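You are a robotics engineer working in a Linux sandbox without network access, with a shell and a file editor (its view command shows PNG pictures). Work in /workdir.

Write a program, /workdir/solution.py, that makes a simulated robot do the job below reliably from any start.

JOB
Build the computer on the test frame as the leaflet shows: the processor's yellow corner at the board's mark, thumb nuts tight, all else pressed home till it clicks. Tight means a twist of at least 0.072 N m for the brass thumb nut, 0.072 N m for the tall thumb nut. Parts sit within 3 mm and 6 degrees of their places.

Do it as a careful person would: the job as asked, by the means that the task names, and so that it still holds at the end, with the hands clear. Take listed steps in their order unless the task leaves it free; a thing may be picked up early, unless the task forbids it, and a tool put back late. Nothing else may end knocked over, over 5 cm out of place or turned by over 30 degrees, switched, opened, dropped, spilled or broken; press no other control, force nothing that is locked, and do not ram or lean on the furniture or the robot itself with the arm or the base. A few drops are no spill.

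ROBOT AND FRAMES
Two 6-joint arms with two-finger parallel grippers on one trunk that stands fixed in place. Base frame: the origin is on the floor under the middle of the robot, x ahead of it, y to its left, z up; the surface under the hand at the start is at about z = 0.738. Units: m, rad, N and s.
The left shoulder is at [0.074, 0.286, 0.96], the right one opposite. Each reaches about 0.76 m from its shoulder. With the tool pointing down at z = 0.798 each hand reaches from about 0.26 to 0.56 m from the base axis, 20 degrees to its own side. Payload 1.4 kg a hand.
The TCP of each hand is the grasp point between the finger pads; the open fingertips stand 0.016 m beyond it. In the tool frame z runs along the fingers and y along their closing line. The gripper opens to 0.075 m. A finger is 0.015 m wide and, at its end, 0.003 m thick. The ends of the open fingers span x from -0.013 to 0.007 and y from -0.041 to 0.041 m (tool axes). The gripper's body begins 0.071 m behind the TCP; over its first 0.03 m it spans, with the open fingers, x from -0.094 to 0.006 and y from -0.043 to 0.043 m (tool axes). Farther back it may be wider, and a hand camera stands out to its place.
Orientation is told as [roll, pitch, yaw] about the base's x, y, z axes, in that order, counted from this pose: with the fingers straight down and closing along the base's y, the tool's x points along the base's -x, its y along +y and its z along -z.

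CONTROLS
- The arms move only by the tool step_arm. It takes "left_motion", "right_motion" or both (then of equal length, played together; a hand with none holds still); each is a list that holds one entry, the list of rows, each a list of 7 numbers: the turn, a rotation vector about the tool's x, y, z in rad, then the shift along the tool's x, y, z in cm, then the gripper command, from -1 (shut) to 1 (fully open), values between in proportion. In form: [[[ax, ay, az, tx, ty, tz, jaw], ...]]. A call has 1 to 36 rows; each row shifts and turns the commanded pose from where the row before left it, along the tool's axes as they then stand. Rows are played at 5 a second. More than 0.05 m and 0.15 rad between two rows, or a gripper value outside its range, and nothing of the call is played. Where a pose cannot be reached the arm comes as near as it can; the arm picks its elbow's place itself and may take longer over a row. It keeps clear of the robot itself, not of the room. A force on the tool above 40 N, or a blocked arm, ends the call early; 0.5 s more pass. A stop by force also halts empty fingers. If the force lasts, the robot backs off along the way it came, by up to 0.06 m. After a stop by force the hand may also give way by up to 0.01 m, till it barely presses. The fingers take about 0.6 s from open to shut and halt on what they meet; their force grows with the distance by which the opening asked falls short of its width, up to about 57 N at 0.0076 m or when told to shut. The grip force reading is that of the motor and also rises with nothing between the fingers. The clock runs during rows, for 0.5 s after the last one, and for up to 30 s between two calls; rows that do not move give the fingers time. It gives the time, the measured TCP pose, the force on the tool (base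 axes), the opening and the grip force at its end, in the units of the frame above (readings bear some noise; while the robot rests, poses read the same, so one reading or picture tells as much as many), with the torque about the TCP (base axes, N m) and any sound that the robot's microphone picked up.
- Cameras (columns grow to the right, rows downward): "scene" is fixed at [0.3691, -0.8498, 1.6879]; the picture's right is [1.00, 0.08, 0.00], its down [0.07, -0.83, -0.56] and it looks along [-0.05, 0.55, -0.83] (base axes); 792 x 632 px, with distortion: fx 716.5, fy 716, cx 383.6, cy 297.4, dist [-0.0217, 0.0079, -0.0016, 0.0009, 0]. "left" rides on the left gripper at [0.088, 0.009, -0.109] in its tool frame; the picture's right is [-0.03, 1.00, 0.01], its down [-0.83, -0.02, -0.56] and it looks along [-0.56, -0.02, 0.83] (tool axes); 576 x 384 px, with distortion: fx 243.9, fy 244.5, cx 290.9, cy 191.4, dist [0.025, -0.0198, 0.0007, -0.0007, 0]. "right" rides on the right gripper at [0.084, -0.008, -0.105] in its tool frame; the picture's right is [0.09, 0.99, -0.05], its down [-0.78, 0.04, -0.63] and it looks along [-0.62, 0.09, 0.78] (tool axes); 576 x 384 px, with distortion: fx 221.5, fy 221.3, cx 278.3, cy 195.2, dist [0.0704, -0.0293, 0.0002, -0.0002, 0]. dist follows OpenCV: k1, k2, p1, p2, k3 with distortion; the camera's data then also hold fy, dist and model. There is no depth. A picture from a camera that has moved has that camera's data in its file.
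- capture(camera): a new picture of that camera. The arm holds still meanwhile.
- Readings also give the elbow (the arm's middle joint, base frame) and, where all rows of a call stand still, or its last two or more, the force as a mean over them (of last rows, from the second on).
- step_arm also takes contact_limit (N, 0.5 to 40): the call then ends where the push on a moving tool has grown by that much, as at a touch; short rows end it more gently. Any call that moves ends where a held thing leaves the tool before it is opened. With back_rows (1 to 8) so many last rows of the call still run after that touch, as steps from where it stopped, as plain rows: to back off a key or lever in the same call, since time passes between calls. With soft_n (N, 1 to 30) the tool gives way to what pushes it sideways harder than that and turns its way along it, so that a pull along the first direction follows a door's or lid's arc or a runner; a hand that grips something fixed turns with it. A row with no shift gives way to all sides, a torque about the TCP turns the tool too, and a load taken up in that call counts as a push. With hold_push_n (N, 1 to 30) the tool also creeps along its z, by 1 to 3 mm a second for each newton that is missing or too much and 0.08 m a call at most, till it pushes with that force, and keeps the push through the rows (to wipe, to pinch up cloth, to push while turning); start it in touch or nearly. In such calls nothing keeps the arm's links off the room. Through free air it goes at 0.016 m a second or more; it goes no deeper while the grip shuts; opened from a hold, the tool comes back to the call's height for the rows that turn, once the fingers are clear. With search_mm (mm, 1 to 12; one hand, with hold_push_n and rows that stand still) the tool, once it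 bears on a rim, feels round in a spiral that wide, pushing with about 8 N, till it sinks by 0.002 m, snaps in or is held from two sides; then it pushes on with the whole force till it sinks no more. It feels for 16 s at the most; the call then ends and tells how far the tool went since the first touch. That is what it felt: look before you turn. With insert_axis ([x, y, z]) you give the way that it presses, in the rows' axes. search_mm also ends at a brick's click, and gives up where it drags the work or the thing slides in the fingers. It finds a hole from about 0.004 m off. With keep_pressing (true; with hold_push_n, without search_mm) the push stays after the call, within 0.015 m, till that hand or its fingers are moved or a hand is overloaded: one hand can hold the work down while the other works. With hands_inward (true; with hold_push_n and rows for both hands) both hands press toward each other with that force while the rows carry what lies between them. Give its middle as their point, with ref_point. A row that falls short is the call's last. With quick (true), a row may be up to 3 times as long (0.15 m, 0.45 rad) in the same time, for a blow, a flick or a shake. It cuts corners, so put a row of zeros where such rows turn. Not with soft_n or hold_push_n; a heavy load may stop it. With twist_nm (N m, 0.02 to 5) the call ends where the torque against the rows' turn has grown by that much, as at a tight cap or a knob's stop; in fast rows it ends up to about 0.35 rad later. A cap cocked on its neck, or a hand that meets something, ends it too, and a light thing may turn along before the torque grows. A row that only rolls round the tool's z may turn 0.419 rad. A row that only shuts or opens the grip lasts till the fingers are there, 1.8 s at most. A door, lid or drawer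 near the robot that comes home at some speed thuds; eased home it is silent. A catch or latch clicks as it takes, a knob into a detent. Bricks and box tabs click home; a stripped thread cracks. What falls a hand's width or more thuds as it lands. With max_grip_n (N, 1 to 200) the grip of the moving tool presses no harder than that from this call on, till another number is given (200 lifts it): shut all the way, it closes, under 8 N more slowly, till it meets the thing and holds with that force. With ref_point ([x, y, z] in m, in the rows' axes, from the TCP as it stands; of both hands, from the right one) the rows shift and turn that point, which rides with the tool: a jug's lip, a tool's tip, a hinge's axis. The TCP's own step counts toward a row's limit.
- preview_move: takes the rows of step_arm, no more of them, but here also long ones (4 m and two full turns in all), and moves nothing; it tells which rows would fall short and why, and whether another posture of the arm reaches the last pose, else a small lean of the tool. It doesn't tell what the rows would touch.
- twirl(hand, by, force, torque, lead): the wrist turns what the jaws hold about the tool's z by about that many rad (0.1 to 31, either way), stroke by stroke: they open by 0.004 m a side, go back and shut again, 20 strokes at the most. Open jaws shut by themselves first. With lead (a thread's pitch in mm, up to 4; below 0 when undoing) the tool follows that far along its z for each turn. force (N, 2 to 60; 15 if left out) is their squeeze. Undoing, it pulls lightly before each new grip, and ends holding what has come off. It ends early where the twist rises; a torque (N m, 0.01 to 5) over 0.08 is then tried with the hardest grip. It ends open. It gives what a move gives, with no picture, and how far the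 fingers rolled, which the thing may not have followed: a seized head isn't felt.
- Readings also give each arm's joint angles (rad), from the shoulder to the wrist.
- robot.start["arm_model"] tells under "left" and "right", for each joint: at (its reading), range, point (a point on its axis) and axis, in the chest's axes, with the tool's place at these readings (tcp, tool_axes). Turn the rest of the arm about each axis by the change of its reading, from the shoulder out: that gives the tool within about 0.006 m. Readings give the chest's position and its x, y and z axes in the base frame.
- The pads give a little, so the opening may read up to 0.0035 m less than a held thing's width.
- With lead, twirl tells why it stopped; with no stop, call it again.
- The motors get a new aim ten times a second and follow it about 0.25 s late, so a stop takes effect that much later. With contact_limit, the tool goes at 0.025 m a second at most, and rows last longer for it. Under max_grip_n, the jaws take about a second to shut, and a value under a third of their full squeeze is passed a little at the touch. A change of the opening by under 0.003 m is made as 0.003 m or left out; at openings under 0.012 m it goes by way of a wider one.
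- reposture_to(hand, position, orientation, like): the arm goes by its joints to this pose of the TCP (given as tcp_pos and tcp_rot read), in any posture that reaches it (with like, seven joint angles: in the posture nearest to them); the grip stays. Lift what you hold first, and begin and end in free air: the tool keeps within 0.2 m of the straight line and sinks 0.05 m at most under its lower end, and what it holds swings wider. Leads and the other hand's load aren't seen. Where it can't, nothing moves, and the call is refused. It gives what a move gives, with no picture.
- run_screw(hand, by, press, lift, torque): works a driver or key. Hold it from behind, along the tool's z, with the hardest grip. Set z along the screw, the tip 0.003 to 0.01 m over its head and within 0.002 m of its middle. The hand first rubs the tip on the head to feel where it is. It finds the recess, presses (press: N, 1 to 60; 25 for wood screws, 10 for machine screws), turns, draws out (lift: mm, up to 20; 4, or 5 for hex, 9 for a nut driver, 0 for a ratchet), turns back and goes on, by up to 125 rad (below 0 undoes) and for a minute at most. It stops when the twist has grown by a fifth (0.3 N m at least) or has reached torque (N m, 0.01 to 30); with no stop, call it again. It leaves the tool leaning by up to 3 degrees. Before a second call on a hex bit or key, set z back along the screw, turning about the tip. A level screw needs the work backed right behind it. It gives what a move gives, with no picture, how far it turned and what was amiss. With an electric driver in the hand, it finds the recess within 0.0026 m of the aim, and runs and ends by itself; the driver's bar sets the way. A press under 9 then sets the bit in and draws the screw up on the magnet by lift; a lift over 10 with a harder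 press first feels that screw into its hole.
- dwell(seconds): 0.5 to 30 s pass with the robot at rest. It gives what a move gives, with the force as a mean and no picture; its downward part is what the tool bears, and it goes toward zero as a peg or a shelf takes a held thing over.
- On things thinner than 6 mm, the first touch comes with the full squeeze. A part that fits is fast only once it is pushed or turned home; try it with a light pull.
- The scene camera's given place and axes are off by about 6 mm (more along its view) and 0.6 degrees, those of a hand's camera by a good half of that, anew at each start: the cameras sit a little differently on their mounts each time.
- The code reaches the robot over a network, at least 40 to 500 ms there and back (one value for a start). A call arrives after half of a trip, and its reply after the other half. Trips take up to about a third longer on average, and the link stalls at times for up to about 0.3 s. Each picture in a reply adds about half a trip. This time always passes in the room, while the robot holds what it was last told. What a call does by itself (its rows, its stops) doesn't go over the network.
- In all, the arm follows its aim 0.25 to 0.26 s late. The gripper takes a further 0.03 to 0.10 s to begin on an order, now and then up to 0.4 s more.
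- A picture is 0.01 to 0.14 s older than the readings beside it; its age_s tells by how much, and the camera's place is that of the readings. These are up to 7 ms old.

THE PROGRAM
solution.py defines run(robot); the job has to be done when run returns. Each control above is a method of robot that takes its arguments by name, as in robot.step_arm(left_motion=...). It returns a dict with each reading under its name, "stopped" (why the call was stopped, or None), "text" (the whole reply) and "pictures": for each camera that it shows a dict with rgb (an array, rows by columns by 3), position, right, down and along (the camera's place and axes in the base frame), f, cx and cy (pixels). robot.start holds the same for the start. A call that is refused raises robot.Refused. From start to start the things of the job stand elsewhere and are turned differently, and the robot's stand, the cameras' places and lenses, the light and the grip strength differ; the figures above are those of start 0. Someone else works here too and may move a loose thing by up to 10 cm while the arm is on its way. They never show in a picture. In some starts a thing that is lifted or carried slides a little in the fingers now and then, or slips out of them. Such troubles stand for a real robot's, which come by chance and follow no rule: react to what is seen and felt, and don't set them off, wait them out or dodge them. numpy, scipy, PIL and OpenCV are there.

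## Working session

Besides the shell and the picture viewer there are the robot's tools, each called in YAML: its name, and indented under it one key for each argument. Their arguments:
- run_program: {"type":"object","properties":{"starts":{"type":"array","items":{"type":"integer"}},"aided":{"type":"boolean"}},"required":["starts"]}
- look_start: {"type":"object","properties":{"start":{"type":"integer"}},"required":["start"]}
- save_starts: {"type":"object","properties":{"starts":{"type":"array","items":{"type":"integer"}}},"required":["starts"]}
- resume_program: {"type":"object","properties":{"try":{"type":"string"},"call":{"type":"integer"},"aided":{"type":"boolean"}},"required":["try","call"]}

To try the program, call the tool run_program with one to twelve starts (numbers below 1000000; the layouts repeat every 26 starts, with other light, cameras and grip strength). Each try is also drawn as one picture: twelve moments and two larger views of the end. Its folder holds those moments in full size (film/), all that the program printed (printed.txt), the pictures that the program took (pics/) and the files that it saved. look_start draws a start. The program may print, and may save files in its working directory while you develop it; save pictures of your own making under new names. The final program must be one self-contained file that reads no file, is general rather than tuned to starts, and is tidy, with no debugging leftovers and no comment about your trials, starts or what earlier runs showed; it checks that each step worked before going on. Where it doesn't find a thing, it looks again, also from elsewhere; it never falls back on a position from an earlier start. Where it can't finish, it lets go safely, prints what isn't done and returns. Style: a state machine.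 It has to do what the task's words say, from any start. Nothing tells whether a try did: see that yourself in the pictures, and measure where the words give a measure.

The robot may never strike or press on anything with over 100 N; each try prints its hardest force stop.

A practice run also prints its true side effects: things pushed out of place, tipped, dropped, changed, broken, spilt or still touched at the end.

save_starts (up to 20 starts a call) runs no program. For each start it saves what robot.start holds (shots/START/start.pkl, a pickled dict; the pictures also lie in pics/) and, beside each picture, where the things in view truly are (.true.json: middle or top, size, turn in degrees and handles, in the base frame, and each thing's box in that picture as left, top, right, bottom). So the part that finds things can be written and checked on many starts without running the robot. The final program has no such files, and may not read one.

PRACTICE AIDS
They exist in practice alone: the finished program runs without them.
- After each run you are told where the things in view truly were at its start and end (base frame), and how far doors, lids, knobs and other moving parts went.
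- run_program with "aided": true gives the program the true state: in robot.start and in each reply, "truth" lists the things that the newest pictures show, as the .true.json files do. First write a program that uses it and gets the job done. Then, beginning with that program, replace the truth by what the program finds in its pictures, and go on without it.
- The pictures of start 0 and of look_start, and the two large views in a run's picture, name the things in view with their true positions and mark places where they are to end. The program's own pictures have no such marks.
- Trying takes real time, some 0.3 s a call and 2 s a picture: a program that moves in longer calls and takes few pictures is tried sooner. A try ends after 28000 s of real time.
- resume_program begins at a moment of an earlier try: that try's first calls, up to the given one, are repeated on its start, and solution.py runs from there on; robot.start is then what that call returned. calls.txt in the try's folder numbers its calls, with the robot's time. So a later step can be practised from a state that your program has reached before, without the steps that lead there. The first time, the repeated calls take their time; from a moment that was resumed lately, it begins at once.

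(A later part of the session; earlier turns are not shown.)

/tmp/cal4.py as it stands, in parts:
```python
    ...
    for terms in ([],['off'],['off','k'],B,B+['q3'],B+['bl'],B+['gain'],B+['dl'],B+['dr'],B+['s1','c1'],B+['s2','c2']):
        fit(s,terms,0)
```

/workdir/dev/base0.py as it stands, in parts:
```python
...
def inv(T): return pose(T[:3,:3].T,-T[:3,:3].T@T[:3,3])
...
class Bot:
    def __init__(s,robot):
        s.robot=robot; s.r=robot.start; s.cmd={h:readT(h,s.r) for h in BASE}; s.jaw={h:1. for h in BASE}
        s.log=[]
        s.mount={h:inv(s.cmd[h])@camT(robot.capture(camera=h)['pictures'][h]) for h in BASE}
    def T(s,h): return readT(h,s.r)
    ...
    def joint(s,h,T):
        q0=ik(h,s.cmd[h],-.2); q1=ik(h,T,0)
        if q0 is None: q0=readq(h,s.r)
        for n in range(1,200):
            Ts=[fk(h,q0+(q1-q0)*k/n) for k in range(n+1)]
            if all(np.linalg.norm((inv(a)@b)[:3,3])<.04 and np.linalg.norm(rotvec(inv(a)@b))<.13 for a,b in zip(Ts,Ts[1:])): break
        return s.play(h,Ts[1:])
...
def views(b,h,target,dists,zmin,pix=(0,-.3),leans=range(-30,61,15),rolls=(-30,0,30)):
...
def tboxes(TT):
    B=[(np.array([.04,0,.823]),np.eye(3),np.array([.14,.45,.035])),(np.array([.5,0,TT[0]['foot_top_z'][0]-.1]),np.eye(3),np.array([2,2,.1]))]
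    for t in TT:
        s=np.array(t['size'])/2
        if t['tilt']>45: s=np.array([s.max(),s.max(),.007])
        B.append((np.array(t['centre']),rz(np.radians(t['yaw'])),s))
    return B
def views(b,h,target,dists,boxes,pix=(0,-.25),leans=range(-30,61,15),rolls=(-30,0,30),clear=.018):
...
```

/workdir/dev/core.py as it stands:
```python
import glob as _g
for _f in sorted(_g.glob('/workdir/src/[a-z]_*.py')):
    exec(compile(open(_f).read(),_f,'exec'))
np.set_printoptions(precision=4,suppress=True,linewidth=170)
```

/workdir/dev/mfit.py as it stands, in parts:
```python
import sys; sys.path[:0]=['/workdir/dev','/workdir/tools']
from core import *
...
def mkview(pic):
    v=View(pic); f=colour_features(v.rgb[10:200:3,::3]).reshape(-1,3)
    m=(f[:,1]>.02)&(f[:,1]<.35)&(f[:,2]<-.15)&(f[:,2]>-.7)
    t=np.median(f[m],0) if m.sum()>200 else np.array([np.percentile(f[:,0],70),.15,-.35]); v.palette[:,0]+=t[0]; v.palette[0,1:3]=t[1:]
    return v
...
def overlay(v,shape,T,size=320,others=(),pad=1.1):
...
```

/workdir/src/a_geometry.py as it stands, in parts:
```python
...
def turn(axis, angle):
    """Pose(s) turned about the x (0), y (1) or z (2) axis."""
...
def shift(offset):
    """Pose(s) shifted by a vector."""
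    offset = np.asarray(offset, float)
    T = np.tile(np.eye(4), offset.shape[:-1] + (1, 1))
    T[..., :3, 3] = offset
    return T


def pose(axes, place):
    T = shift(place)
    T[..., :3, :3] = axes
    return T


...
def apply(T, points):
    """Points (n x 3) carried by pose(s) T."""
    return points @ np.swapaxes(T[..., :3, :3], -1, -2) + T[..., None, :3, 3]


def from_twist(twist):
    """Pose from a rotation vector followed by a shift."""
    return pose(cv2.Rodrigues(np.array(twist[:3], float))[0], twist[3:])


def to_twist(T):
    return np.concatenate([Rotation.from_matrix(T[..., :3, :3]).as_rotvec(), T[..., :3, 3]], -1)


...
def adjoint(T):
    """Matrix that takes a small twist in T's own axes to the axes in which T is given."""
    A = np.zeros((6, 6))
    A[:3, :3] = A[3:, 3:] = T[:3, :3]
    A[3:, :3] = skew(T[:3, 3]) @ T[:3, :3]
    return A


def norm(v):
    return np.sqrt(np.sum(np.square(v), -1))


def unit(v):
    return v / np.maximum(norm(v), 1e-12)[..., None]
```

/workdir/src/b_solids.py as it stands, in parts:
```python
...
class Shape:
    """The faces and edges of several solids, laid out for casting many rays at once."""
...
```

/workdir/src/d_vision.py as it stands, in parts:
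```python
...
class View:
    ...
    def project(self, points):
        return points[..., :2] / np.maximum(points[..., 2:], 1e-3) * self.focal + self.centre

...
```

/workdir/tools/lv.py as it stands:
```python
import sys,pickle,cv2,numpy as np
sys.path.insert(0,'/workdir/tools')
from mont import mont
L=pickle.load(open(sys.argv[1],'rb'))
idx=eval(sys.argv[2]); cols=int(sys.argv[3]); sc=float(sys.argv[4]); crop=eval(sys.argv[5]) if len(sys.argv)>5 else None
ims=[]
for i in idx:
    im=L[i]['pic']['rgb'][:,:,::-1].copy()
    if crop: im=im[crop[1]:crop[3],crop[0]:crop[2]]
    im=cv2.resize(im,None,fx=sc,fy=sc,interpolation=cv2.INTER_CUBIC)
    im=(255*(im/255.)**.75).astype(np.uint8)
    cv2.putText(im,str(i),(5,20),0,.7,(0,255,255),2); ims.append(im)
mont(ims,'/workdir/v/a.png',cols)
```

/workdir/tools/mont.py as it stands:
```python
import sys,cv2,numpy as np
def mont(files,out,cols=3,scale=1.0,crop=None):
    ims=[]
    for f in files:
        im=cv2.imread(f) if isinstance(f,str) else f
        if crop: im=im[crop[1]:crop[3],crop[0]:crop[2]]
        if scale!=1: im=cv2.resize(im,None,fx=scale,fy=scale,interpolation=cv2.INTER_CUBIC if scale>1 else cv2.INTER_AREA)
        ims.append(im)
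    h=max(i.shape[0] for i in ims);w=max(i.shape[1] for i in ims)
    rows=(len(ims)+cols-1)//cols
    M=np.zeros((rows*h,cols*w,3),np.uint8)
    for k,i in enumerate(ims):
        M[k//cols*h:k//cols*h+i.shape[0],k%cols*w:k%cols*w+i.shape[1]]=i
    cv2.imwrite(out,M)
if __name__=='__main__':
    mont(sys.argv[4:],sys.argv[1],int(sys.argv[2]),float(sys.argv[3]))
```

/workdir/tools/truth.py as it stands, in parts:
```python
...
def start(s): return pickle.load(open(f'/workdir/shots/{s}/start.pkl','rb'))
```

View /workdir/v/a.png

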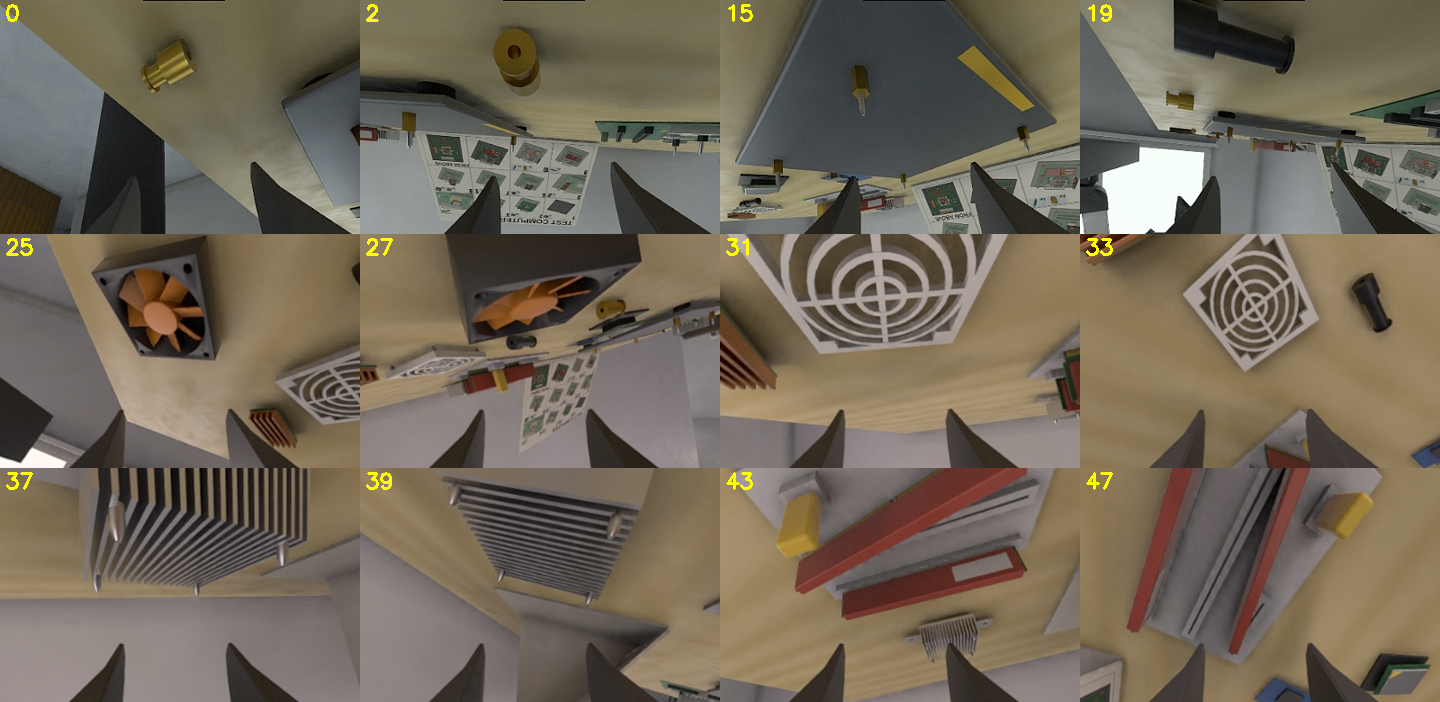

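```bash
cd /workdir && cat > src/e_kinematics.py <<'E'


# ---------------------------------------------------------------------------------------------
# Arm kinematics
# ---------------------------------------------------------------------------------------------

SHOULDER = {"left": np.array([0.06, 0.3, 0.96]), "right": np.array([0.06, -0.3, 0.96])}
LINKS = [(0, 0, 0), (0.02, 0, 0), (0, 0, 0.264), (0.245, 0, 0.06), (0, 0, -0.074), (0, 0, 0)]
AXES = [2, 1, 1, 1, 0, 2]
DOWN = turn(1, np.pi)
WRIST_TO_TOOL = shift((-0.044, 0, -0.1663)) @ DOWN
LOWEST = np.array([-2.58, -1.536, -1.536, -3.107, -1.536, -2.059])
HIGHEST = np.array([2.58, 2.059, 1.483, -0.035, 1.536, 2.059])
STIFFNESS = np.array([80.0, 80.0, 80.0, 10.0, 10.0, 10.0])
LINK_MASSES = [(1, 1.47, (0, 0, 0.13)), (2, 0.98, (0.12, 0, 0.055)), (3, 0.47, (0, 0, -0.05)),
               (4, 0.4, (0, 0, 0)), (5, 0.75, (0, 0, -0.07))]


def link_poses(hand, q):
    """Poses of the six links and of the tool."""
    poses = [shift(SHOULDER[hand])]
    for k in range(6):
        poses.append(poses[-1] @ shift(LINKS[k]) @ turn(AXES[k], q[..., k]))
    return poses[1:] + [poses[-1] @ WRIST_TO_TOOL]


def tool_pose(hand, q):
    return link_poses(hand, q)[-1]


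def joints_for(hand, T):
    """Joint angles for tool pose(s), and the room (rad) left to the nearest limit."""
    wrist = T @ inverse(WRIST_TO_TOOL)
    x, y, z = np.moveaxis(wrist[..., :3, 3] - SHOULDER[hand], -1, 0)
    swing = np.arctan2(y, x)
    M = turn(2, -swing) @ wrist
    pitch = np.arctan2(M[..., 0, 2], M[..., 2, 2])
    out, up = np.hypot(x, y) - 0.02 + 0.074 * np.sin(pitch), z + 0.074 * np.cos(pitch)
    upper, fore = 0.264, np.hypot(0.245, 0.06)
    cosine = (out ** 2 + up ** 2 - upper ** 2 - fore ** 2) / (2 * upper * fore)
    bend = np.arccos(np.clip(cosine, -1, 1))
    lift = np.arctan2(out, up) - np.arctan2(fore * np.sin(bend), upper + fore * np.cos(bend))
    elbow = bend - np.arctan2(0.245, 0.06)
    q = np.stack([swing, lift, elbow, pitch - lift - elbow, np.arcsin(np.clip(-M[..., 1, 2], -1, 1)),
                  np.arctan2(M[..., 1, 0], M[..., 1, 1])], -1)
    stretch = bend - 0.15 - np.maximum(cosine - 1, 0)
    return q, np.minimum(np.minimum(q - LOWEST, HIGHEST - q).min(-1), stretch)


def jacobian(hand, q):
    """Twist of the tool, in its own axes, for a turn of each joint."""
    poses = link_poses(hand, q)
    return np.stack([adjoint(inverse(poses[6]) @ poses[k])[:, AXES[k]] for k in range(6)], 1)


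def gravity_torques(hand, q):
    poses = link_poses(hand, q)
    torques = np.zeros(6)
    for link, mass, middle in LINK_MASSES:
        place = poses[link][:3] @ (*middle, 1)
        for k in range(1, link + 1):
            lever, axis = place - poses[k][:3, 3], poses[k][:3, AXES[k]]
            torques[k] += 9.81 * mass * (lever[0] * axis[1] - lever[1] * axis[0])
    return torques
E
cat > src/f_estimate.py <<'E'


# ---------------------------------------------------------------------------------------------
# One Kalman filter for all that is uncertain: the arms' errors, the cameras and the things
# ---------------------------------------------------------------------------------------------

def spread(degrees, millimetres):
    """Covariance of a twist."""
    return np.diag(np.r_[np.broadcast_to(degrees, 3) * DEG, np.broadcast_to(millimetres, 3) * MM] ** 2)


class Placed:
    """A pose T together with J, the twist that it makes for a change of the filter's unknowns."""

    def __init__(self, T, J):
        self.T, self.J = T, J

    def __matmul__(self, other):
        if not isinstance(other, Placed):
            other = Placed(other, 0)
        return Placed(self.T @ other.T, adjoint(inverse(other.T)) @ self.J + other.J)

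    def inverse(self):
        return Placed(inverse(self.T), -adjoint(self.T) @ self.J)


class Unknown:
    """Some numbers that the filter estimates."""

    def __init__(self, belief, value, sigma):
        self.belief, self.value = belief, np.array(value, float)
        self.rows = slice(belief.used, belief.used + len(value))
        self.J = np.eye(belief.SIZE)[self.rows]
        belief.used += len(value)
        belief.unknowns.append(self)
        self.loosen(np.diag(np.broadcast_to(sigma, len(value))) ** 2)

    def correct(self, change):
        self.value = self.value + change

    def loosen(self, covariance):
        self.belief.P[self.rows, self.rows] += covariance

    def derive(self, J):
        """From now on these numbers' errors are J times the errors of the present unknowns."""
        P = self.belief.P
        P[self.rows] = J @ P
        P[:, self.rows] = P @ J.T


class UnknownPose(Unknown):
    def __init__(self, belief, T, covariance):
        super().__init__(belief, np.zeros(6), 0.0)
        self.T = T
        self.loosen(covariance)

    def correct(self, change):
        self.T = self.T @ from_twist(change)

    def placed(self):
        return Placed(self.T, self.J)

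    def assign(self, placed, covariance):
        self.T = placed.T
        self.derive(placed.J)
        self.loosen(covariance)


class Belief:
    SIZE = 200

    def __init__(self):
        self.P = np.zeros((self.SIZE, self.SIZE))
        self.unknowns, self.used = [], 0

    def certain(self, T):
        return Placed(T, np.zeros((6, self.SIZE)))

    def covariance(self, J):
        return J @ self.P @ J.T

    def surprise(self, J, miss, information):
        """Squared distance, in spreads, of a measurement from what was expected."""
        return miss @ np.linalg.solve(np.eye(len(J)) + information @ self.covariance(J), information @ miss)

    def update(self, J, miss, information):
        gain = self.P @ J.T @ np.linalg.solve(np.eye(len(J)) + information @ self.covariance(J), information)
        change = gain @ miss
        self.P -= gain @ (J @ self.P)
        self.P = (self.P + self.P.T) / 2
        for unknown in self.unknowns:
            unknown.correct(change[unknown.rows])
E
sed -i 's/fit(s,terms,0)/fit(s,terms,1)/; s/for terms in (\[\],.*$/for terms in (B+["bl"],):/' /tmp/cal4.py; python3 /tmp/cal4.py; python3 tools/lv.py runs/007_start5/log.pkl '[0,2,4,6,8,10]' 3 0.6
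```

```text
23 ['off', 'k', 'fr', 'bl'] nll -2719.7 alpha 1.44 sq [2.2 0.7 1.5 1.  0.1 0.2] rot deg [0.2  0.15 0.12] mm [0.68 1.06 0.56]
    W [  4.2  15.1  -1.2 -12.2   3.2  -5.5] [0.5 1.3 8.8 0.4 4.3 0.8]
    M [-11.2  -5.1  11.9  -0.4  -0.7   5.6] [ 0.4  9.1 13.6  2.   0.2  0.3]
    sc [4.3] [0.8]
    off [ -4.8   5.6  -9.8  41.1   9.1 -44.4] [ 8.8 10.  10.7  1.2  0.3 16.4]
    k [-0.   0.9  1.8  6.1  1.2 -0. ] [20.   0.1  0.9  1.   2.4 20. ]
    fr [-2.3 -1.2 -0.2  0.2 -1.  -0.9] [0.3 0.2 0.3 0.2 0.2 0.1]
    bl [-0.   0.3 -0.6  1.5  0.6 -0. ] [10.   9.7  9.7  0.4  0.5 10. ]
0 ['off', 'k', 'fr', 'bl'] nll -2700.3 alpha 1.84 sq [1.  0.3 0.  0.9 0.6 0.1] rot deg [0.38 0.36 0.09] mm [0.37 0.53 0.45]
    W [  4.3 -18.8   0.2  13.7  -4.1  -1.7] [0.8 1.2 9.1 1.8 3.  0.6]
    M [ 3.9  0.4 -9.9  2.7  1.   2.3] [ 0.4  9.  13.5  2.1  0.3  0.3]
    sc [3.7] [0.9]
    off [ 17.6  -1.    3.   42.5 -19.4  10.2] [ 9.1  2.8  9.9  1.2  0.3 16.2]
    k [-0.   0.9  0.5  5.8 -5.2 -0. ] [20.   0.1  0.4  0.9  2.5 20. ]
    fr [-2.6 -1.6  0.1 -0.7 -0.8 -0.9] [0.1 0.2 0.1 0.2 0.1 0.2]
    bl [-0.   0.7  0.2  1.4  2.  -0. ] [10.   0.6  9.7  0.3  0.5 10. ]
6 ['off', 'k', 'fr', 'bl'] nll -2770.2 alpha 1.94 sq [1.  0.  0.  0.5 0.7 0. ] rot deg [0.48 0.27 0.1 ] mm [0.5  0.37 0.34]
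    W [-5.   0.1  0.7  1.5 -4.4 -3.1] [1.2 0.7 8.9 3.6 1.5 0.6]
    M [-4.4 -0.1  2.2  1.5 -7.9  0.2] [ 1.   9.3 13.1  2.1  0.3  0.3]
    sc [-1.5] [0.7]
    off [-13.6  -1.5   7.    4.8  23.  -29.1] [ 9.  10.   9.8  0.8  0.2 16.1]
    k [-0.   0.5  0.2  4.1  2.6 -0. ] [20.   0.1  0.2  0.6  2.3 20. ]
    fr [-2.7 -1.1  0.  -0.3 -0.7 -0.5] [0.2 0.1 0.1 0.1 0.2 0.2]
    bl [-0.  -0.1  0.4  0.7  1.3 -0. ] [10.   9.7  9.7  0.2  0.4 10. ]
```

View /workdir/v/a.png

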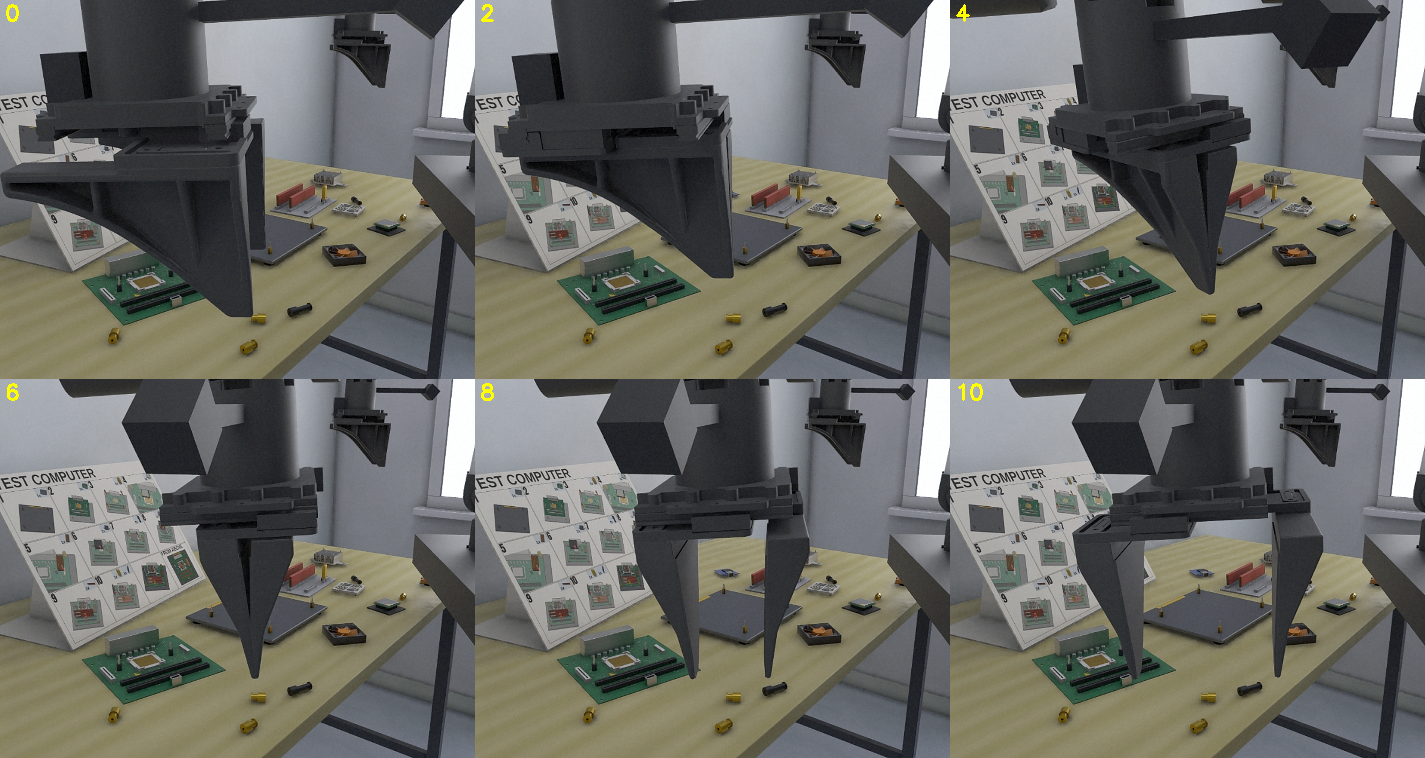

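```bash
cd /workdir && cat > src/g_arm.py <<'E'


# ---------------------------------------------------------------------------------------------
# One arm: where it truly is, and how to move it against its friction
# ---------------------------------------------------------------------------------------------

FULL_OPENING = 0.075
ROW_SHIFT, ROW_TURN, ROWS_PER_CALL = 0.045, 0.135, 36


class Setback(Exception):
    """A step did not work out and has to be tried again."""


def camera_pose(picture):
    u, _, v = np.linalg.svd(np.c_[picture["right"], picture["down"], picture["along"]])
    return pose(u @ v, picture["position"])


def between(A, B, shares):
    """Poses on the straight way from A to B."""
    twist = to_twist(inverse(A) @ B)
    return np.array([A @ from_twist(twist * share) for share in shares])


class Arm:
    """q holds the angles that the motors read. All poses passed in or out are true ones."""

    UNFORESEEN = np.array([1.6, 0.7, 0.8, 1.1, 1.0, 0.8]) * 1e-3

    def __init__(self, robot, hand, belief):
        self.robot, self.hand, self.belief = robot, hand, belief
        self.base = UnknownPose(belief, shift(SHOULDER[hand]), spread((0.7, 0.7, 0.05), 2.5))
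        self.mount = UnknownPose(belief, np.eye(4), spread(0.4, 4.0))
        self.offsets = Unknown(belief, np.zeros(6), [0.015, 0.015, 0.015, 0.035, 0.035, 0.035])
        self.sag = Unknown(belief, np.array([0, 0.8, 0.8, 5, 3, 0]) * 1e-3, np.array([0, 0.4, 0.5, 2, 3, 0]) * 1e-3)
        self.lash = Unknown(belief, np.array([2.8, 1.2, 0.1, 0.3, 0.8, 0.8]) * 1e-3, 0.5e-3)
        self.unforeseen = Unknown(belief, np.zeros(6), self.UNFORESEEN)
        self.side, self.bias, self.band_gain = np.zeros(6), np.zeros(6), np.ones(6)
        self.q, self.heard = None, ""
        self.take(robot.start)
        self.command, self.jaws = self.reading, FULL_OPENING
        self.told_mount = inverse(self.reading) @ camera_pose(robot.capture(camera=hand)["pictures"][hand])
        self.mount.T = self.told_mount

    def take(self, reply):
        hand = self.hand
        self.reply, self.opening = reply, reply[hand + "_opening"]
        self.heard += reply["text"]
        axes = Rotation.from_euler("xyz", reply[hand + "_tcp_rot"]).as_matrix()
        self.take_reading(pose(axes, reply[hand + "_tcp_pos"]) @ DOWN)

    def take_reading(self, reading):
        self.reading, q = reading, joints_for(self.hand, reading)[0]
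        if self.q is not None:
            moved = q - self.q
            self.side = np.clip(self.side + moved / 0.004, -1, 1)
            kept = np.exp(-abs(moved) / np.array([0.02, 0.15, 0.15, 0.15, 0.15, 0.15]))
            self.unforeseen.value *= kept
            self.unforeseen.derive(kept[:, None] * self.unforeseen.J)
            self.unforeseen.loosen(np.diag((1 - kept ** 2) * self.UNFORESEEN ** 2))
        self.q = q

    def errors(self, q, side):
        """True angles less read ones."""
        return (self.offsets.value + self.sag.value * gravity_torques(self.hand, q)
                - self.lash.value * side + self.unforeseen.value)

    def footing(self):
        return self.base.placed() @ shift(-SHOULDER[self.hand])

    def tool(self):
        true = self.q + self.errors(self.q, self.side)
        J = (self.offsets.J + gravity_torques(self.hand, self.q)[:, None] * self.sag.J
             - self.side[:, None] * self.lash.J + self.unforeseen.J)
        return self.footing() @ Placed(tool_pose(self.hand, true), jacobian(self.hand, true) @ J)

    def camera(self):
        return self.tool() @ self.mount.placed()

    def room(self, T):
        """Read angles (roughly) for pose(s) T, and the room left to the arm's limits."""
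        q, room = joints_for(self.hand, inverse(self.footing().T) @ T)
        q = q - self.offsets.value
        return q, np.minimum(room, np.minimum(q - LOWEST, HIGHEST - q).min(-1))

    def band(self, q):
        """How far the command has to lead a joint to keep it sliding."""
        load = abs(gravity_torques(self.hand, q))
        return (np.array([3.8, 2.0, 1.0, 6.5, 7.5, 7.0]) + np.array([0, 1.1, 1.0, 1.0, 1.0, 0]) * load) * 1e-3

    def send(self, commands, **options):
        """Play rows that take the commanded pose through these joint angles."""
        aims, last = [], joints_for(self.hand, self.command)[0]
        for q in commands:
            for count in itertools.count(1):
                poses = tool_pose(self.hand, np.linspace(last, q, count + 1))
                steps = to_twist(inverse(poses[:-1]) @ poses[1:])
                if norm(steps[:, :3]).max() < ROW_TURN and norm(steps[:, 3:]).max() < ROW_SHIFT:
                    break
            aims += list(poses[1:])
            last = q
        for first in range(0, len(aims), ROWS_PER_CALL):
            rows = []
            for aim in aims[first:first + ROWS_PER_CALL]:
                step = to_twist(inverse(self.command) @ aim)
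                step = np.r_[step[:3].round(3), step[3:].round(4)]
                self.command = self.command @ from_twist(step)
                rows.append([*step[:3].tolist(), *(step[3:] * 100).tolist(), float(2 * self.jaws / FULL_OPENING - 1)])
            self.take(self.robot.step_arm(**{self.hand + "_motion": [rows]}, **options))
            if self.reply["stopped"] or "out of reach" in self.reply["text"]:
                print("STOPPED", self.reply["text"][:400])
                self.command = self.reading
                raise Setback(f"the {self.hand} arm was stopped: {self.reply['stopped'] or 'out of reach'}")

    def follow(self, poses, push=None, free=True):
        """Go through poses, one a row. push: per pose, the wrench (tool axes) that the hand is to exert."""
        angles = joints_for(self.hand, inverse(self.footing().T) @ np.array(poses))[0]
        last, side = self.q + self.errors(self.q, self.side), self.side
        lead = joints_for(self.hand, self.command)[0] - self.q - self.bias
        strain = np.clip(lead / (self.band(self.q) * self.band_gain), -1, 1)
        commands, travel = [], np.zeros(6)
        for k, true in enumerate(angles):
            step, last = true - last, true
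            travel = np.where(step * travel < 0, 0, travel) + step
            strain, side = (np.clip(state + step / 0.0015, -1, 1) for state in (strain, side))
            q = true - self.errors(true, side)
            command = q + self.bias + self.band(q) * self.band_gain * strain
            if push is not None:
                command += jacobian(self.hand, true).T @ push[k] / STIFFNESS
            commands.append(np.clip(command, LOWEST + 0.005, HIGHEST - 0.005))
        self.send(commands)
        if free and push is None:
            miss = np.clip(q - self.q, -0.03, 0.03) * (abs(strain) > 0.99)
            self.bias += 0.5 * miss
            far = abs(travel) > 0.02
            self.band_gain = np.clip(self.band_gain + 0.1 * far * np.clip(miss * strain / self.band(q), -1, 1), 0.5, 1.8)

    def line(self, T, step=0.02, **options):
        here = self.tool().T
        twist = to_twist(inverse(here) @ T)
        count = int(max(norm(twist[3:]) / step, norm(twist[:3]) / (5 * step))) + 1
        self.follow(between(here, T, np.arange(1, count + 1) / count), **options)

    def settle(self, T, within=0.5 * MM, tries=6):
        for _ in range(tries):
            here = self.tool().T
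            miss = here[:3, 3] - T[:3, 3]
            if norm(miss * (1, 1, 0.5)) < within and norm(to_twist(inverse(here) @ T)[:3]) < 0.01:
                return
            self.follow([T])

    def grip(self, opening, force=200):
        self.jaws = float(np.clip(opening, 0, FULL_OPENING))
        self.send([joints_for(self.hand, self.command)[0]], max_grip_n=force)

    def capture(self):
        picture = self.robot.capture(camera=self.hand)["pictures"][self.hand]
        self.take_reading(camera_pose(picture) @ inverse(self.told_mount))
        return picture
E
cat > dev/exp.py <<'E'
"""aided experiments on top of the final layers"""
import os; os.environ['OMP_NUM_THREADS']='1';os.environ['OPENBLAS_NUM_THREADS']='1'
import sys; sys.path[:0]=['/workdir/dev','/workdir/tools']
from mfit import *
from core import *
import base0, traceback
def shape_of(n):
    f=f'/workdir/data/{n}.pkl'; return Shape(getattr(pmodels,n)(P(pickle.load(open(f,'rb'))[0] if os.path.exists(f) else None)))
NAMES={'test frame':'frame','mainboard':'board','processor':'cpu','heat sink':'sink','brass thumb nut':'brass','tall thumb nut':'tall','storage module':'ssd','cooling fan':'fan','fan guard':'guard','memory module':'ram','network card':'card','yellow boot stick':'stick'}
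class Exp:
    def __init__(s,robot):
        s.robot=robot; s.b=Belief(); s.arms={h:Arm(robot,h,s.b) for h in SHOULDER}; s.log=[]
        s.TT=robot.start['truth']; s.L,s.R=s.arms['left'],s.arms['right']
        t=[t for t in s.TT if t['name']=='test frame'][0]
        s.scale=Unknown(s.b,[t['size'][0]/.21],.003); s.table=Unknown(s.b,[t['foot_top_z'][0]],.0005); s.th={}; s.sh={}
        for t in s.TT:
            n=NAMES.get(t['name'])
            if n is None: continue
            k=n+(str(sum(x.startswith(n) for x in s.th)) if n in('brass','tall','ram') else ''); s.sh[k]=shape_of(n)
            s.th[k]=UnknownPose(s.b,shift((*t['centre'][:2],t['foot_top_z'][0]))@turn(2,t['yaw']*DEG),spread((.03,.03,.4),(.4,.4,.4)))
        s.boxes=base0.tboxes(s.TT)
    def W(s,k,p=(0,0,0)): return s.th[k].T@shift(np.array(p)*MM*s.scale.value[0])
    def snap(s,h,tag=''):
        a=s.arms.get(h); pic=a.capture() if a else s.robot.capture(camera=h)['pictures'][h]
        s.log.append(dict(tag=tag,cam=h,pic=pic,C=a.camera().T if a else None,tool={h:a.tool().T for h,a in s.arms.items()},opening={h:a.opening for h,a in s.arms.items()},th={k:t.T for k,t in s.th.items()},scale=s.scale.value[0],
             q=a and a.q,cmd=a and a.command,side=a and a.side))
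        return pic
    def measure(s,h,pic,k,v=None):
        a=s.arms[h]
        if v is None: v=mkview(pic); v.valid[205:]=False
        G=a.camera().inverse()@s.th[k].placed(); sc=s.scale.value[0]
        T=G.T.copy(); T[:3,3]/=sc; J=G.J.copy(); J[3:]/=sc; J[3:]-=np.outer(T[:3,:3].T@T[:3,3]/sc,s.scale.J[0])
        S=s.b.covariance(J)+spread(.3,.5); Ls=np.linalg.cholesky(S); rng=np.random.default_rng(0)
        wide=np.sqrt(np.trace(S[3:,3:]))>.004; best=None
        for i in range(30 if wide else 1):
            f=Fit(v,s.sh[k],T@from_twist(Ls@rng.normal(size=6)*(i>0)),S*2,reaches=(20,10,5,3,2) if wide else (6,3,2))
            if best is None or f.quality>best.quality: best=f
            if best.quality>.58: break
        f=best; miss=to_twist(inverse(T)@f.pose); H=f.information/4; miss=miss+np.linalg.solve(f.information+np.linalg.inv(S)*.01,f.gradient)
        print('see',h,k,'q %.2f'%f.quality,'sur %.1f'%s.b.surprise(J,miss,H),(miss*1e3).round(1))
        if f.quality>.4: s.b.update(J,miss,H)
    def go(s,h,T,up=.08):
        a=s.arms[h]
        def raised(T):
            for u in (1,.5,0):
              for back in (0,.03,.06):
                r=T[:3,3]-SHOULDER[h]; r[2]=0; U=shift(UP*u*max(0,s.table.value[0]+.05+up-T[2,3])-unit(r)*back)@T
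                if a.room(U)[1]>.05: return U
            return T
        A=a.tool().T; A1,B1=raised(A),raised(T); F=a.footing().T
        q0,q1=(joints_for(h,inverse(F)@X)[0] for X in (A1,B1))
        a.follow([*between(A,A1,[.5,1]),*(F@tool_pose(h,np.linspace(q0,q1,3)[1:])),*between(B1,T,[.5,.9,1])])
    def tour(s,h,k,n=4,dists=(.2,.26),fit=None,p=(0,0,10),clear=.03,tag=None,down=-.5):
        a=s.arms[h]
        class B: mount={h:a.mount.T}
        V=[v for v in base0.views(B,h,s.W(k,p)[:3,3],dists,s.boxes,clear=clear) if v[1][2]<down and a.room(v[0])[1]>.1]
        for v in base0.spread(V,n):
            s.go(h,v[0]); pic=s.snap(h,tag or k)
            for kk in ([k] if fit is None else fit): s.measure(h,pic,kk)
    def park(s,h): s.go(h,shift((.28,.42*(1 if h=='left' else -1),.95))@turn(2,.5*(1 if h=='left' else -1))@DOWN)
    def truth(s,name,cam='scene'):
        for t in s.robot.capture(camera=cam)['truth']:
            if name in t['name']: print('TRUTH',{k:v for k,v in t.items() if k not in('box','size')})
    def say(s,h,tag,T=None):
        a=s.arms[h]; r=a.reply; X=a.tool().T
        extra=[l for l in a.heard.replace('chest axes','\nchest').split('\n') if not l.startswith(('left_','right_','clock','chest','left joints','right joints'))]; a.heard=''
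        print(tag,'t %.0f'%r['clock'],'at',(X[:3,3]*1e3).round(1),'' if T is None else 'err %s %s'%(((X[:3,3]-T[:3,3])*1e3).round(1),(to_twist(inverse(T)@X)[:3]*1e3).round(0)),'F',r[h+'_force'],'M',r[h+'_ft_torque'],'op %.1f'%(a.opening*1e3),extra or '')
    def save(s): pickle.dump(s.log,open('log.pkl','wb'))
def wrap(fn):
    def run(robot):
        e=Exp(robot)
        try: fn(e)
        except Exception: traceback.print_exc(file=sys.stdout)
        e.save(); print('.'+' '*3000+'.')
    return run
def hand(place,yaw,lean=0): return shift(place)@turn(2,yaw)@turn(1,-lean)@DOWN
E
cat > solution.py <<'E'
import sys; sys.path[:0]=['/workdir/dev','/workdir/tools']
from exp import *
@wrap
def run(e):
    e.park('right')
    e.tour('left','board',8,clear=.04)
    e.tour('left','frame',8,fit=[],dists=(.17,.22))
    for op in (.075,.06,.045,.03,.015,0):
        e.L.grip(op); e.snap('left','finger')
    e.L.grip(.075)
    e.park('left')
    e.tour('right','board',8,dists=(.22,.3,.36),clear=.04)
    e.tour('right','frame',6,fit=[],dists=(.17,.22))
    for k in ('cpu','sink','ssd','fan','guard','card','ram0'):
        e.tour('right',k,7,fit=[],dists=(.11,.14,.18),clear=.02,down=-.25)
    e.park('right')
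    # drag test
    a=e.L; T=hand(e.W('frame',(78,-78,11+17))[:3,3],-.9); a.grip(.03); print(a.room(T))
    U=shift((0,0,.03))@T; e.go('left',U); e.say('left','above',U)
    for k in range(4): a.follow([U]); e.say('left','fix',U)
    a.line(T); e.say('left','down',T); a.settle(T); e.say('left','settled',T); e.snap('left','stud'); a.grip(0,20); e.say('left','grip',T); e.snap('left','stud')
    for k in range(1,7):
        X=shift((0,.01*k,0))@T; a.follow([X],free=False); e.say('left','drag',X)
    for k in range(1,7):
        X=shift((0,.06+.02*k,0))@T; a.follow([X],free=False); e.say('left','drag',X)
        if a.tool().T[1,3]-T[1,3]>.07: break
    a.follow([a.tool().T],free=False); a.grip(.03); a.line(shift((0,0,.06))@a.tool().T)
E
```

```text
(no output)
```

run_program:
  starts: [0]
  aided: true

```text
start 0: the program ran to its end; ended at 385 s after 207 calls; force stops 0; side effects: none; picture: runs/012_start0/film.png
truly, at the start (base frame, m): test frame middle [0.433, -0.068, 0.756], turned 169.0 degrees; mainboard middle [0.434, 0.176, 0.753], turned -168.0 degrees; processor middle [0.358, -0.302, 0.751], turned -99.0 degrees; heat sink middle [0.452, -0.297, 0.755], turned -5.0 degrees; brass thumb nut middle [0.326, 0.064, 0.744], turned 63.0 degrees; brass thumb nut middle [0.294, -0.306, 0.744], turned 75.0 degrees; brass thumb nut middle [0.389, 0.335, 0.744], turned -174.0 degrees; brass thumb nut middle [0.474, 0.305, 0.744], turned 100.0 degrees; storage module middle [0.282, -0.41, 0.745], turned -71.0 degrees; tall thumb nut middle [0.32, 0.138, 0.744], turned -120.0 degrees; tall thumb nut middle [0.282, -0.499, 0.744], turned -125.0 degrees; cooling fan middle [0.382, -0.452, 0.745], turned -2.0 degrees; fan guard middle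 [0.316, -0.597, 0.743], turned -63.0 degrees; memory module middle [0.593, -0.36, 0.757], turned 90.0 degrees; memory module middle [0.624, -0.36, 0.757], turned 90.0 degrees; network card middle [0.466, -0.438, 0.743], turned -18.0 degrees
truly, at the end (base frame, m): test frame middle [0.414, -0.009, 0.756], turned 146.0 degrees; mainboard middle [0.445, 0.197, 0.753], turned -176.0 degrees; processor middle [0.358, -0.302, 0.751], turned -99.0 degrees; heat sink middle [0.452, -0.297, 0.755], turned -5.0 degrees; brass thumb nut middle [0.326, 0.064, 0.744], turned 63.0 degrees; brass thumb nut middle [0.294, -0.306, 0.744], turned 75.0 degrees; brass thumb nut middle [0.474, 0.305, 0.744], turned 100.0 degrees; storage module middle [0.282, -0.41, 0.745], turned -71.0 degrees; tall thumb nut middle [0.32, 0.138, 0.744], turned -120.0 degrees; tall thumb nut middle [0.282, -0.499, 0.744], turned -125.0 degrees; cooling fan middle [0.382, -0.452, 0.745], turned -2.0 degrees; fan guard middle [0.316, -0.597, 0.743], turned -63.0 degrees; memory module middle [0.593, -0.36, 0.757], turned 90.0 degrees; memory module middle [0.624, -0.36, 0.757], turned 90.0 degrees; network card middle [0.466, -0.438, 0.743], turned -18.0 degrees; yellow boot stick middle [0.558, -0.389, 0.763], turned 76.0 degrees
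                                                                                                                                                                                                                                                                                                                                                                                                                                                                                                                                                                                                                                                                                                                                                                                                                                                                                                                                                                                                                                                                                                                                                                                                                                                                                                                                                                                                                                                                                                                                                                                                                                                                                                                                                                                                                                                                                                                                                                                                                                                                                                                                                                                                                                                                                                                                                                                                                                                                                                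                                                                                                  .
```

```bash
cd /workdir && cat runs/012*/printed.txt | cut -c1-220
```

```text
see left board q 0.64 sur 6.4 [ 17.7  34.1 -35.    1.9   2.3   0.6]
see left board q 0.60 sur 11.3 [ -9.6 -10.2  -7.1   3.9  -7.5  -8.4]
see left board q 0.65 sur 2.8 [ 2.4  2.3 -1.3 -1.8  0.2 -0.4]
see left board q 0.64 sur 3.2 [-0.6  0.2 -4.5 -0.6  1.6  2. ]
see left board q 0.62 sur 3.4 [-3.2  6.6  2.6 -0.  -0.3  0.1]
see left board q 0.69 sur 3.2 [ 3.2 -2.9 -0.2 -0.1  1.2  0.8]
see left board q 0.64 sur 9.5 [ 2.  -1.   5.2  0.6  1.5 -0.1]
see left board q 0.64 sur 1.5 [-1.1 -2.1 -0.1  0.  -0.6  0.2]
see right board q 0.73 sur 4.8 [-42.1 -11.  -59.3  -2.3   5.   -6.5]
see right board q 0.75 sur 2.0 [ 1.8 -2.9  0.8  1.2 -2.4 -2.2]
see right board q 0.72 sur 3.6 [ 2.4  8.5  2.1  0.8 -0.5 -0.3]
see right board q 0.67 sur 4.2 [-6.4 -2.1  5.2 -0.2 -0.5  1.1]
see right board q 0.73 sur 1.2 [ 3.2 -3.2 -0.6  0.   0.5 -0.1]
see right board q 0.73 sur 13.9 [ 8.3 -7.5  4.7  0.6 -0.7  1.8]
see right board q 0.75 sur 4.8 [-2.6  1.8  4.6  1.  -1.4 -0.6]
see right board q 0.70 sur 2.1 [ 0.1 -6.4 -1.2  0.7 -1.1 -0.2]
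(array([-0.7722,  0.9336, -0.2331, -0.7382,  0.0044, -0.1562]), np.float64(0.6660962316313738))
above t 361 at [372.4  18.1 796.5] err [-2.1 -0.6  2. ] [ 9. -0. -2.] F [0.8, -0.3, 1.9] M [0.01, 0.05, 0.01] op 30.4 ['', '', '', '', '', '', '', '', '', '', '', '', '', '', '', '', '', '', '', '', '', '', '', '', '', '
fix t 362 at [373.6  21.2 791.9] err [-0.9  2.5 -2.6] [-5. 11.  2.] F [-2.5, 3.4, 1.2] M [-0.04, 0.08, 0.04] op 30.4 ['']
fix t 363 at [374.4  19.5 793.3] err [-0.1  0.8 -1.2] [-1.  5.  1.] F [-3.2, 2.6, -1.3] M [-0.01, -0.07, 0.01] op 30.4 ['']
fix t 364 at [374.8  18.7 794.2] err [ 0.3  0.  -0.4] [-2. -1.  1.] F [1.9, -2.0, -2.7] M [0.04, -0.01, -0.02] op 30.4 ['']
fix t 364 at [373.4  19.2 794.3] err [-1.2  0.5 -0.2] [ 4.  5. -1.] F [-0.7, 0.5, -1.3] M [0.01, -0.02, -0.02] op 30.4 ['']
down t 366 at [376.4  17.1 768.4] err [ 1.8 -1.6  3.9] [ -5. -10.  -2.] F [1.6, 0.7, 1.9] M [-0.01, 0.04, -0.04] op 30.4 ['']
settled t 371 at [375.9  17.3 767.6] err [ 1.4 -1.4  3.1] [-1. -6.  1.] F [-1.2, 1.0, 6.7] M [0.02, 0.15, 0.01] op 30.4 ['', '', '', '', '', '']
grip t 374 at [374.6  17.1 767.3] err [ 0.1 -1.6  2.7] [ 6. -6. -1.] F [-3.2, 1.6, 6.0] M [0.07, -0.13, -0.02] op 6.4 ['']
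drag t 374 at [374.6  18.1 767.8] err [  0.1 -10.6   3.2] [  2. -20.   1.] F [2.8, -8.0, 3.5] M [0.43, 0.19, 0.15] op 6.4 ['']
drag t 375 at [374.6  20.1 768. ] err [  0.1 -18.6   3.4] [ 10. -46.   1.] F [3.8, -12.6, 1.1] M [0.53, 0.02, 0.19] op 6.4 ['']
drag t 376 at [375.4  27.8 768.1] err [  0.8 -20.9   3.5] [ 21. -60.   9.] F [2.9, -10.1, 2.2] M [0.21, -0.21, 0.1] op 6.4 ['']
drag t 377 at [376.8  35.1 768.3] err [  2.3 -23.6   3.7] [ 24. -66.  11.] F [1.2, -9.5, 1.8] M [0.1, -0.33, 0.06] op 6.4 ['']
drag t 378 at [379.1  44.1 768.3] err [  4.5 -24.5   3.8] [ 23. -78.  13.] F [3.1, -9.4, 2.9] M [0.17, -0.24, 0.06] op 6.4 ['']
drag t 379 at [380.6  50.8 768.2] err [  6.  -27.9   3.6] [ 23. -90.  22.] F [2.6, -9.3, 2.2] M [0.17, -0.27, 0.0] op 6.4 ['']
drag t 380 at [384.8  67.1 768.4] err [ 10.2 -31.6   3.9] [  22. -112.   39.] F [2.1, -10.3, 1.2] M [0.22, -0.17, -0.04] op 6.4 ['']
drag t 380 at [387.4  80.  768.4] err [ 12.9 -38.7   3.9] [  28. -134.   50.] F [3.0, -9.6, 2.4] M [0.16, -0.24, -0.08] op 6.4 ['']
drag t 381 at [391.4  97.4 768.6] err [ 16.9 -41.3   4. ] [  29. -154.   53.] F [-0.5, -8.7, 0.8] M [-0.04, -0.27, -0.17] op 6.8 ['']
.                                                                                                                                                                                                                           
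```

```bash
cd /workdir && sed -i "s/e.save(); print('.'+' '\*3000+'.')/e.save(); print('\\\\n'*2000)/; s/if not l.startswith(('left_'/if l and not l.startswith(('left_'/" dev/exp.py && cat > dev/fitpart.py <<'E'
from exp import *
def getobs(log,k,n,tag=None,z=0,rows=205):
    L=pickle.load(open(log,'rb')); sh=shape_of(n); obs=[]
    for i,l in enumerate(L):
        if l['tag']!=(tag or k): continue
        v=mkview(l['pic']); v.valid[rows:]=False
        G=inverse(l['C'])@l['th'][k]; G[:3,3]/=l['scale']; obs.append([v,G@shift((0,0,z*MM)),i])
    return obs
def crop(v,sh,T,size=300,pad=1.1):
    U=np.clip(v.project(apply(T,sh.corners)),0,v.size); c=(U.min(0)+U.max(0))/2; r=max((U.max(0)-U.min(0)).max()/2*pad+5,12); s=size/2/r
    M=np.array([[s,0,size/2-s*c[0]],[0,s,size/2-s*c[1]]])
    im=cv2.warpAffine(np.clip(v.rgb[:,:,::-1],0,255),M,(size,size),flags=cv2.INTER_CUBIC); return (255*(np.clip(im,0,255)/255)**.7).astype(np.uint8)
if __name__=='__main__':
    ims=[]
    for a in sys.argv[3:]:
        k,n=(a.split(':')*2)[:2]; sh=shape_of(n)
        ims+=[overlay(o[0],sh,o[1],280) for o in getobs(sys.argv[1],k,n)[:int(sys.argv[2])]]
    mont(ims,'/workdir/v/a.png',int(sys.argv[2]))
E
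cd dev && python3 fitpart.py ../runs/012_start0/log.pkl 6 frame cpu:cpu_on sink ssd
```

```text
(no output)
```

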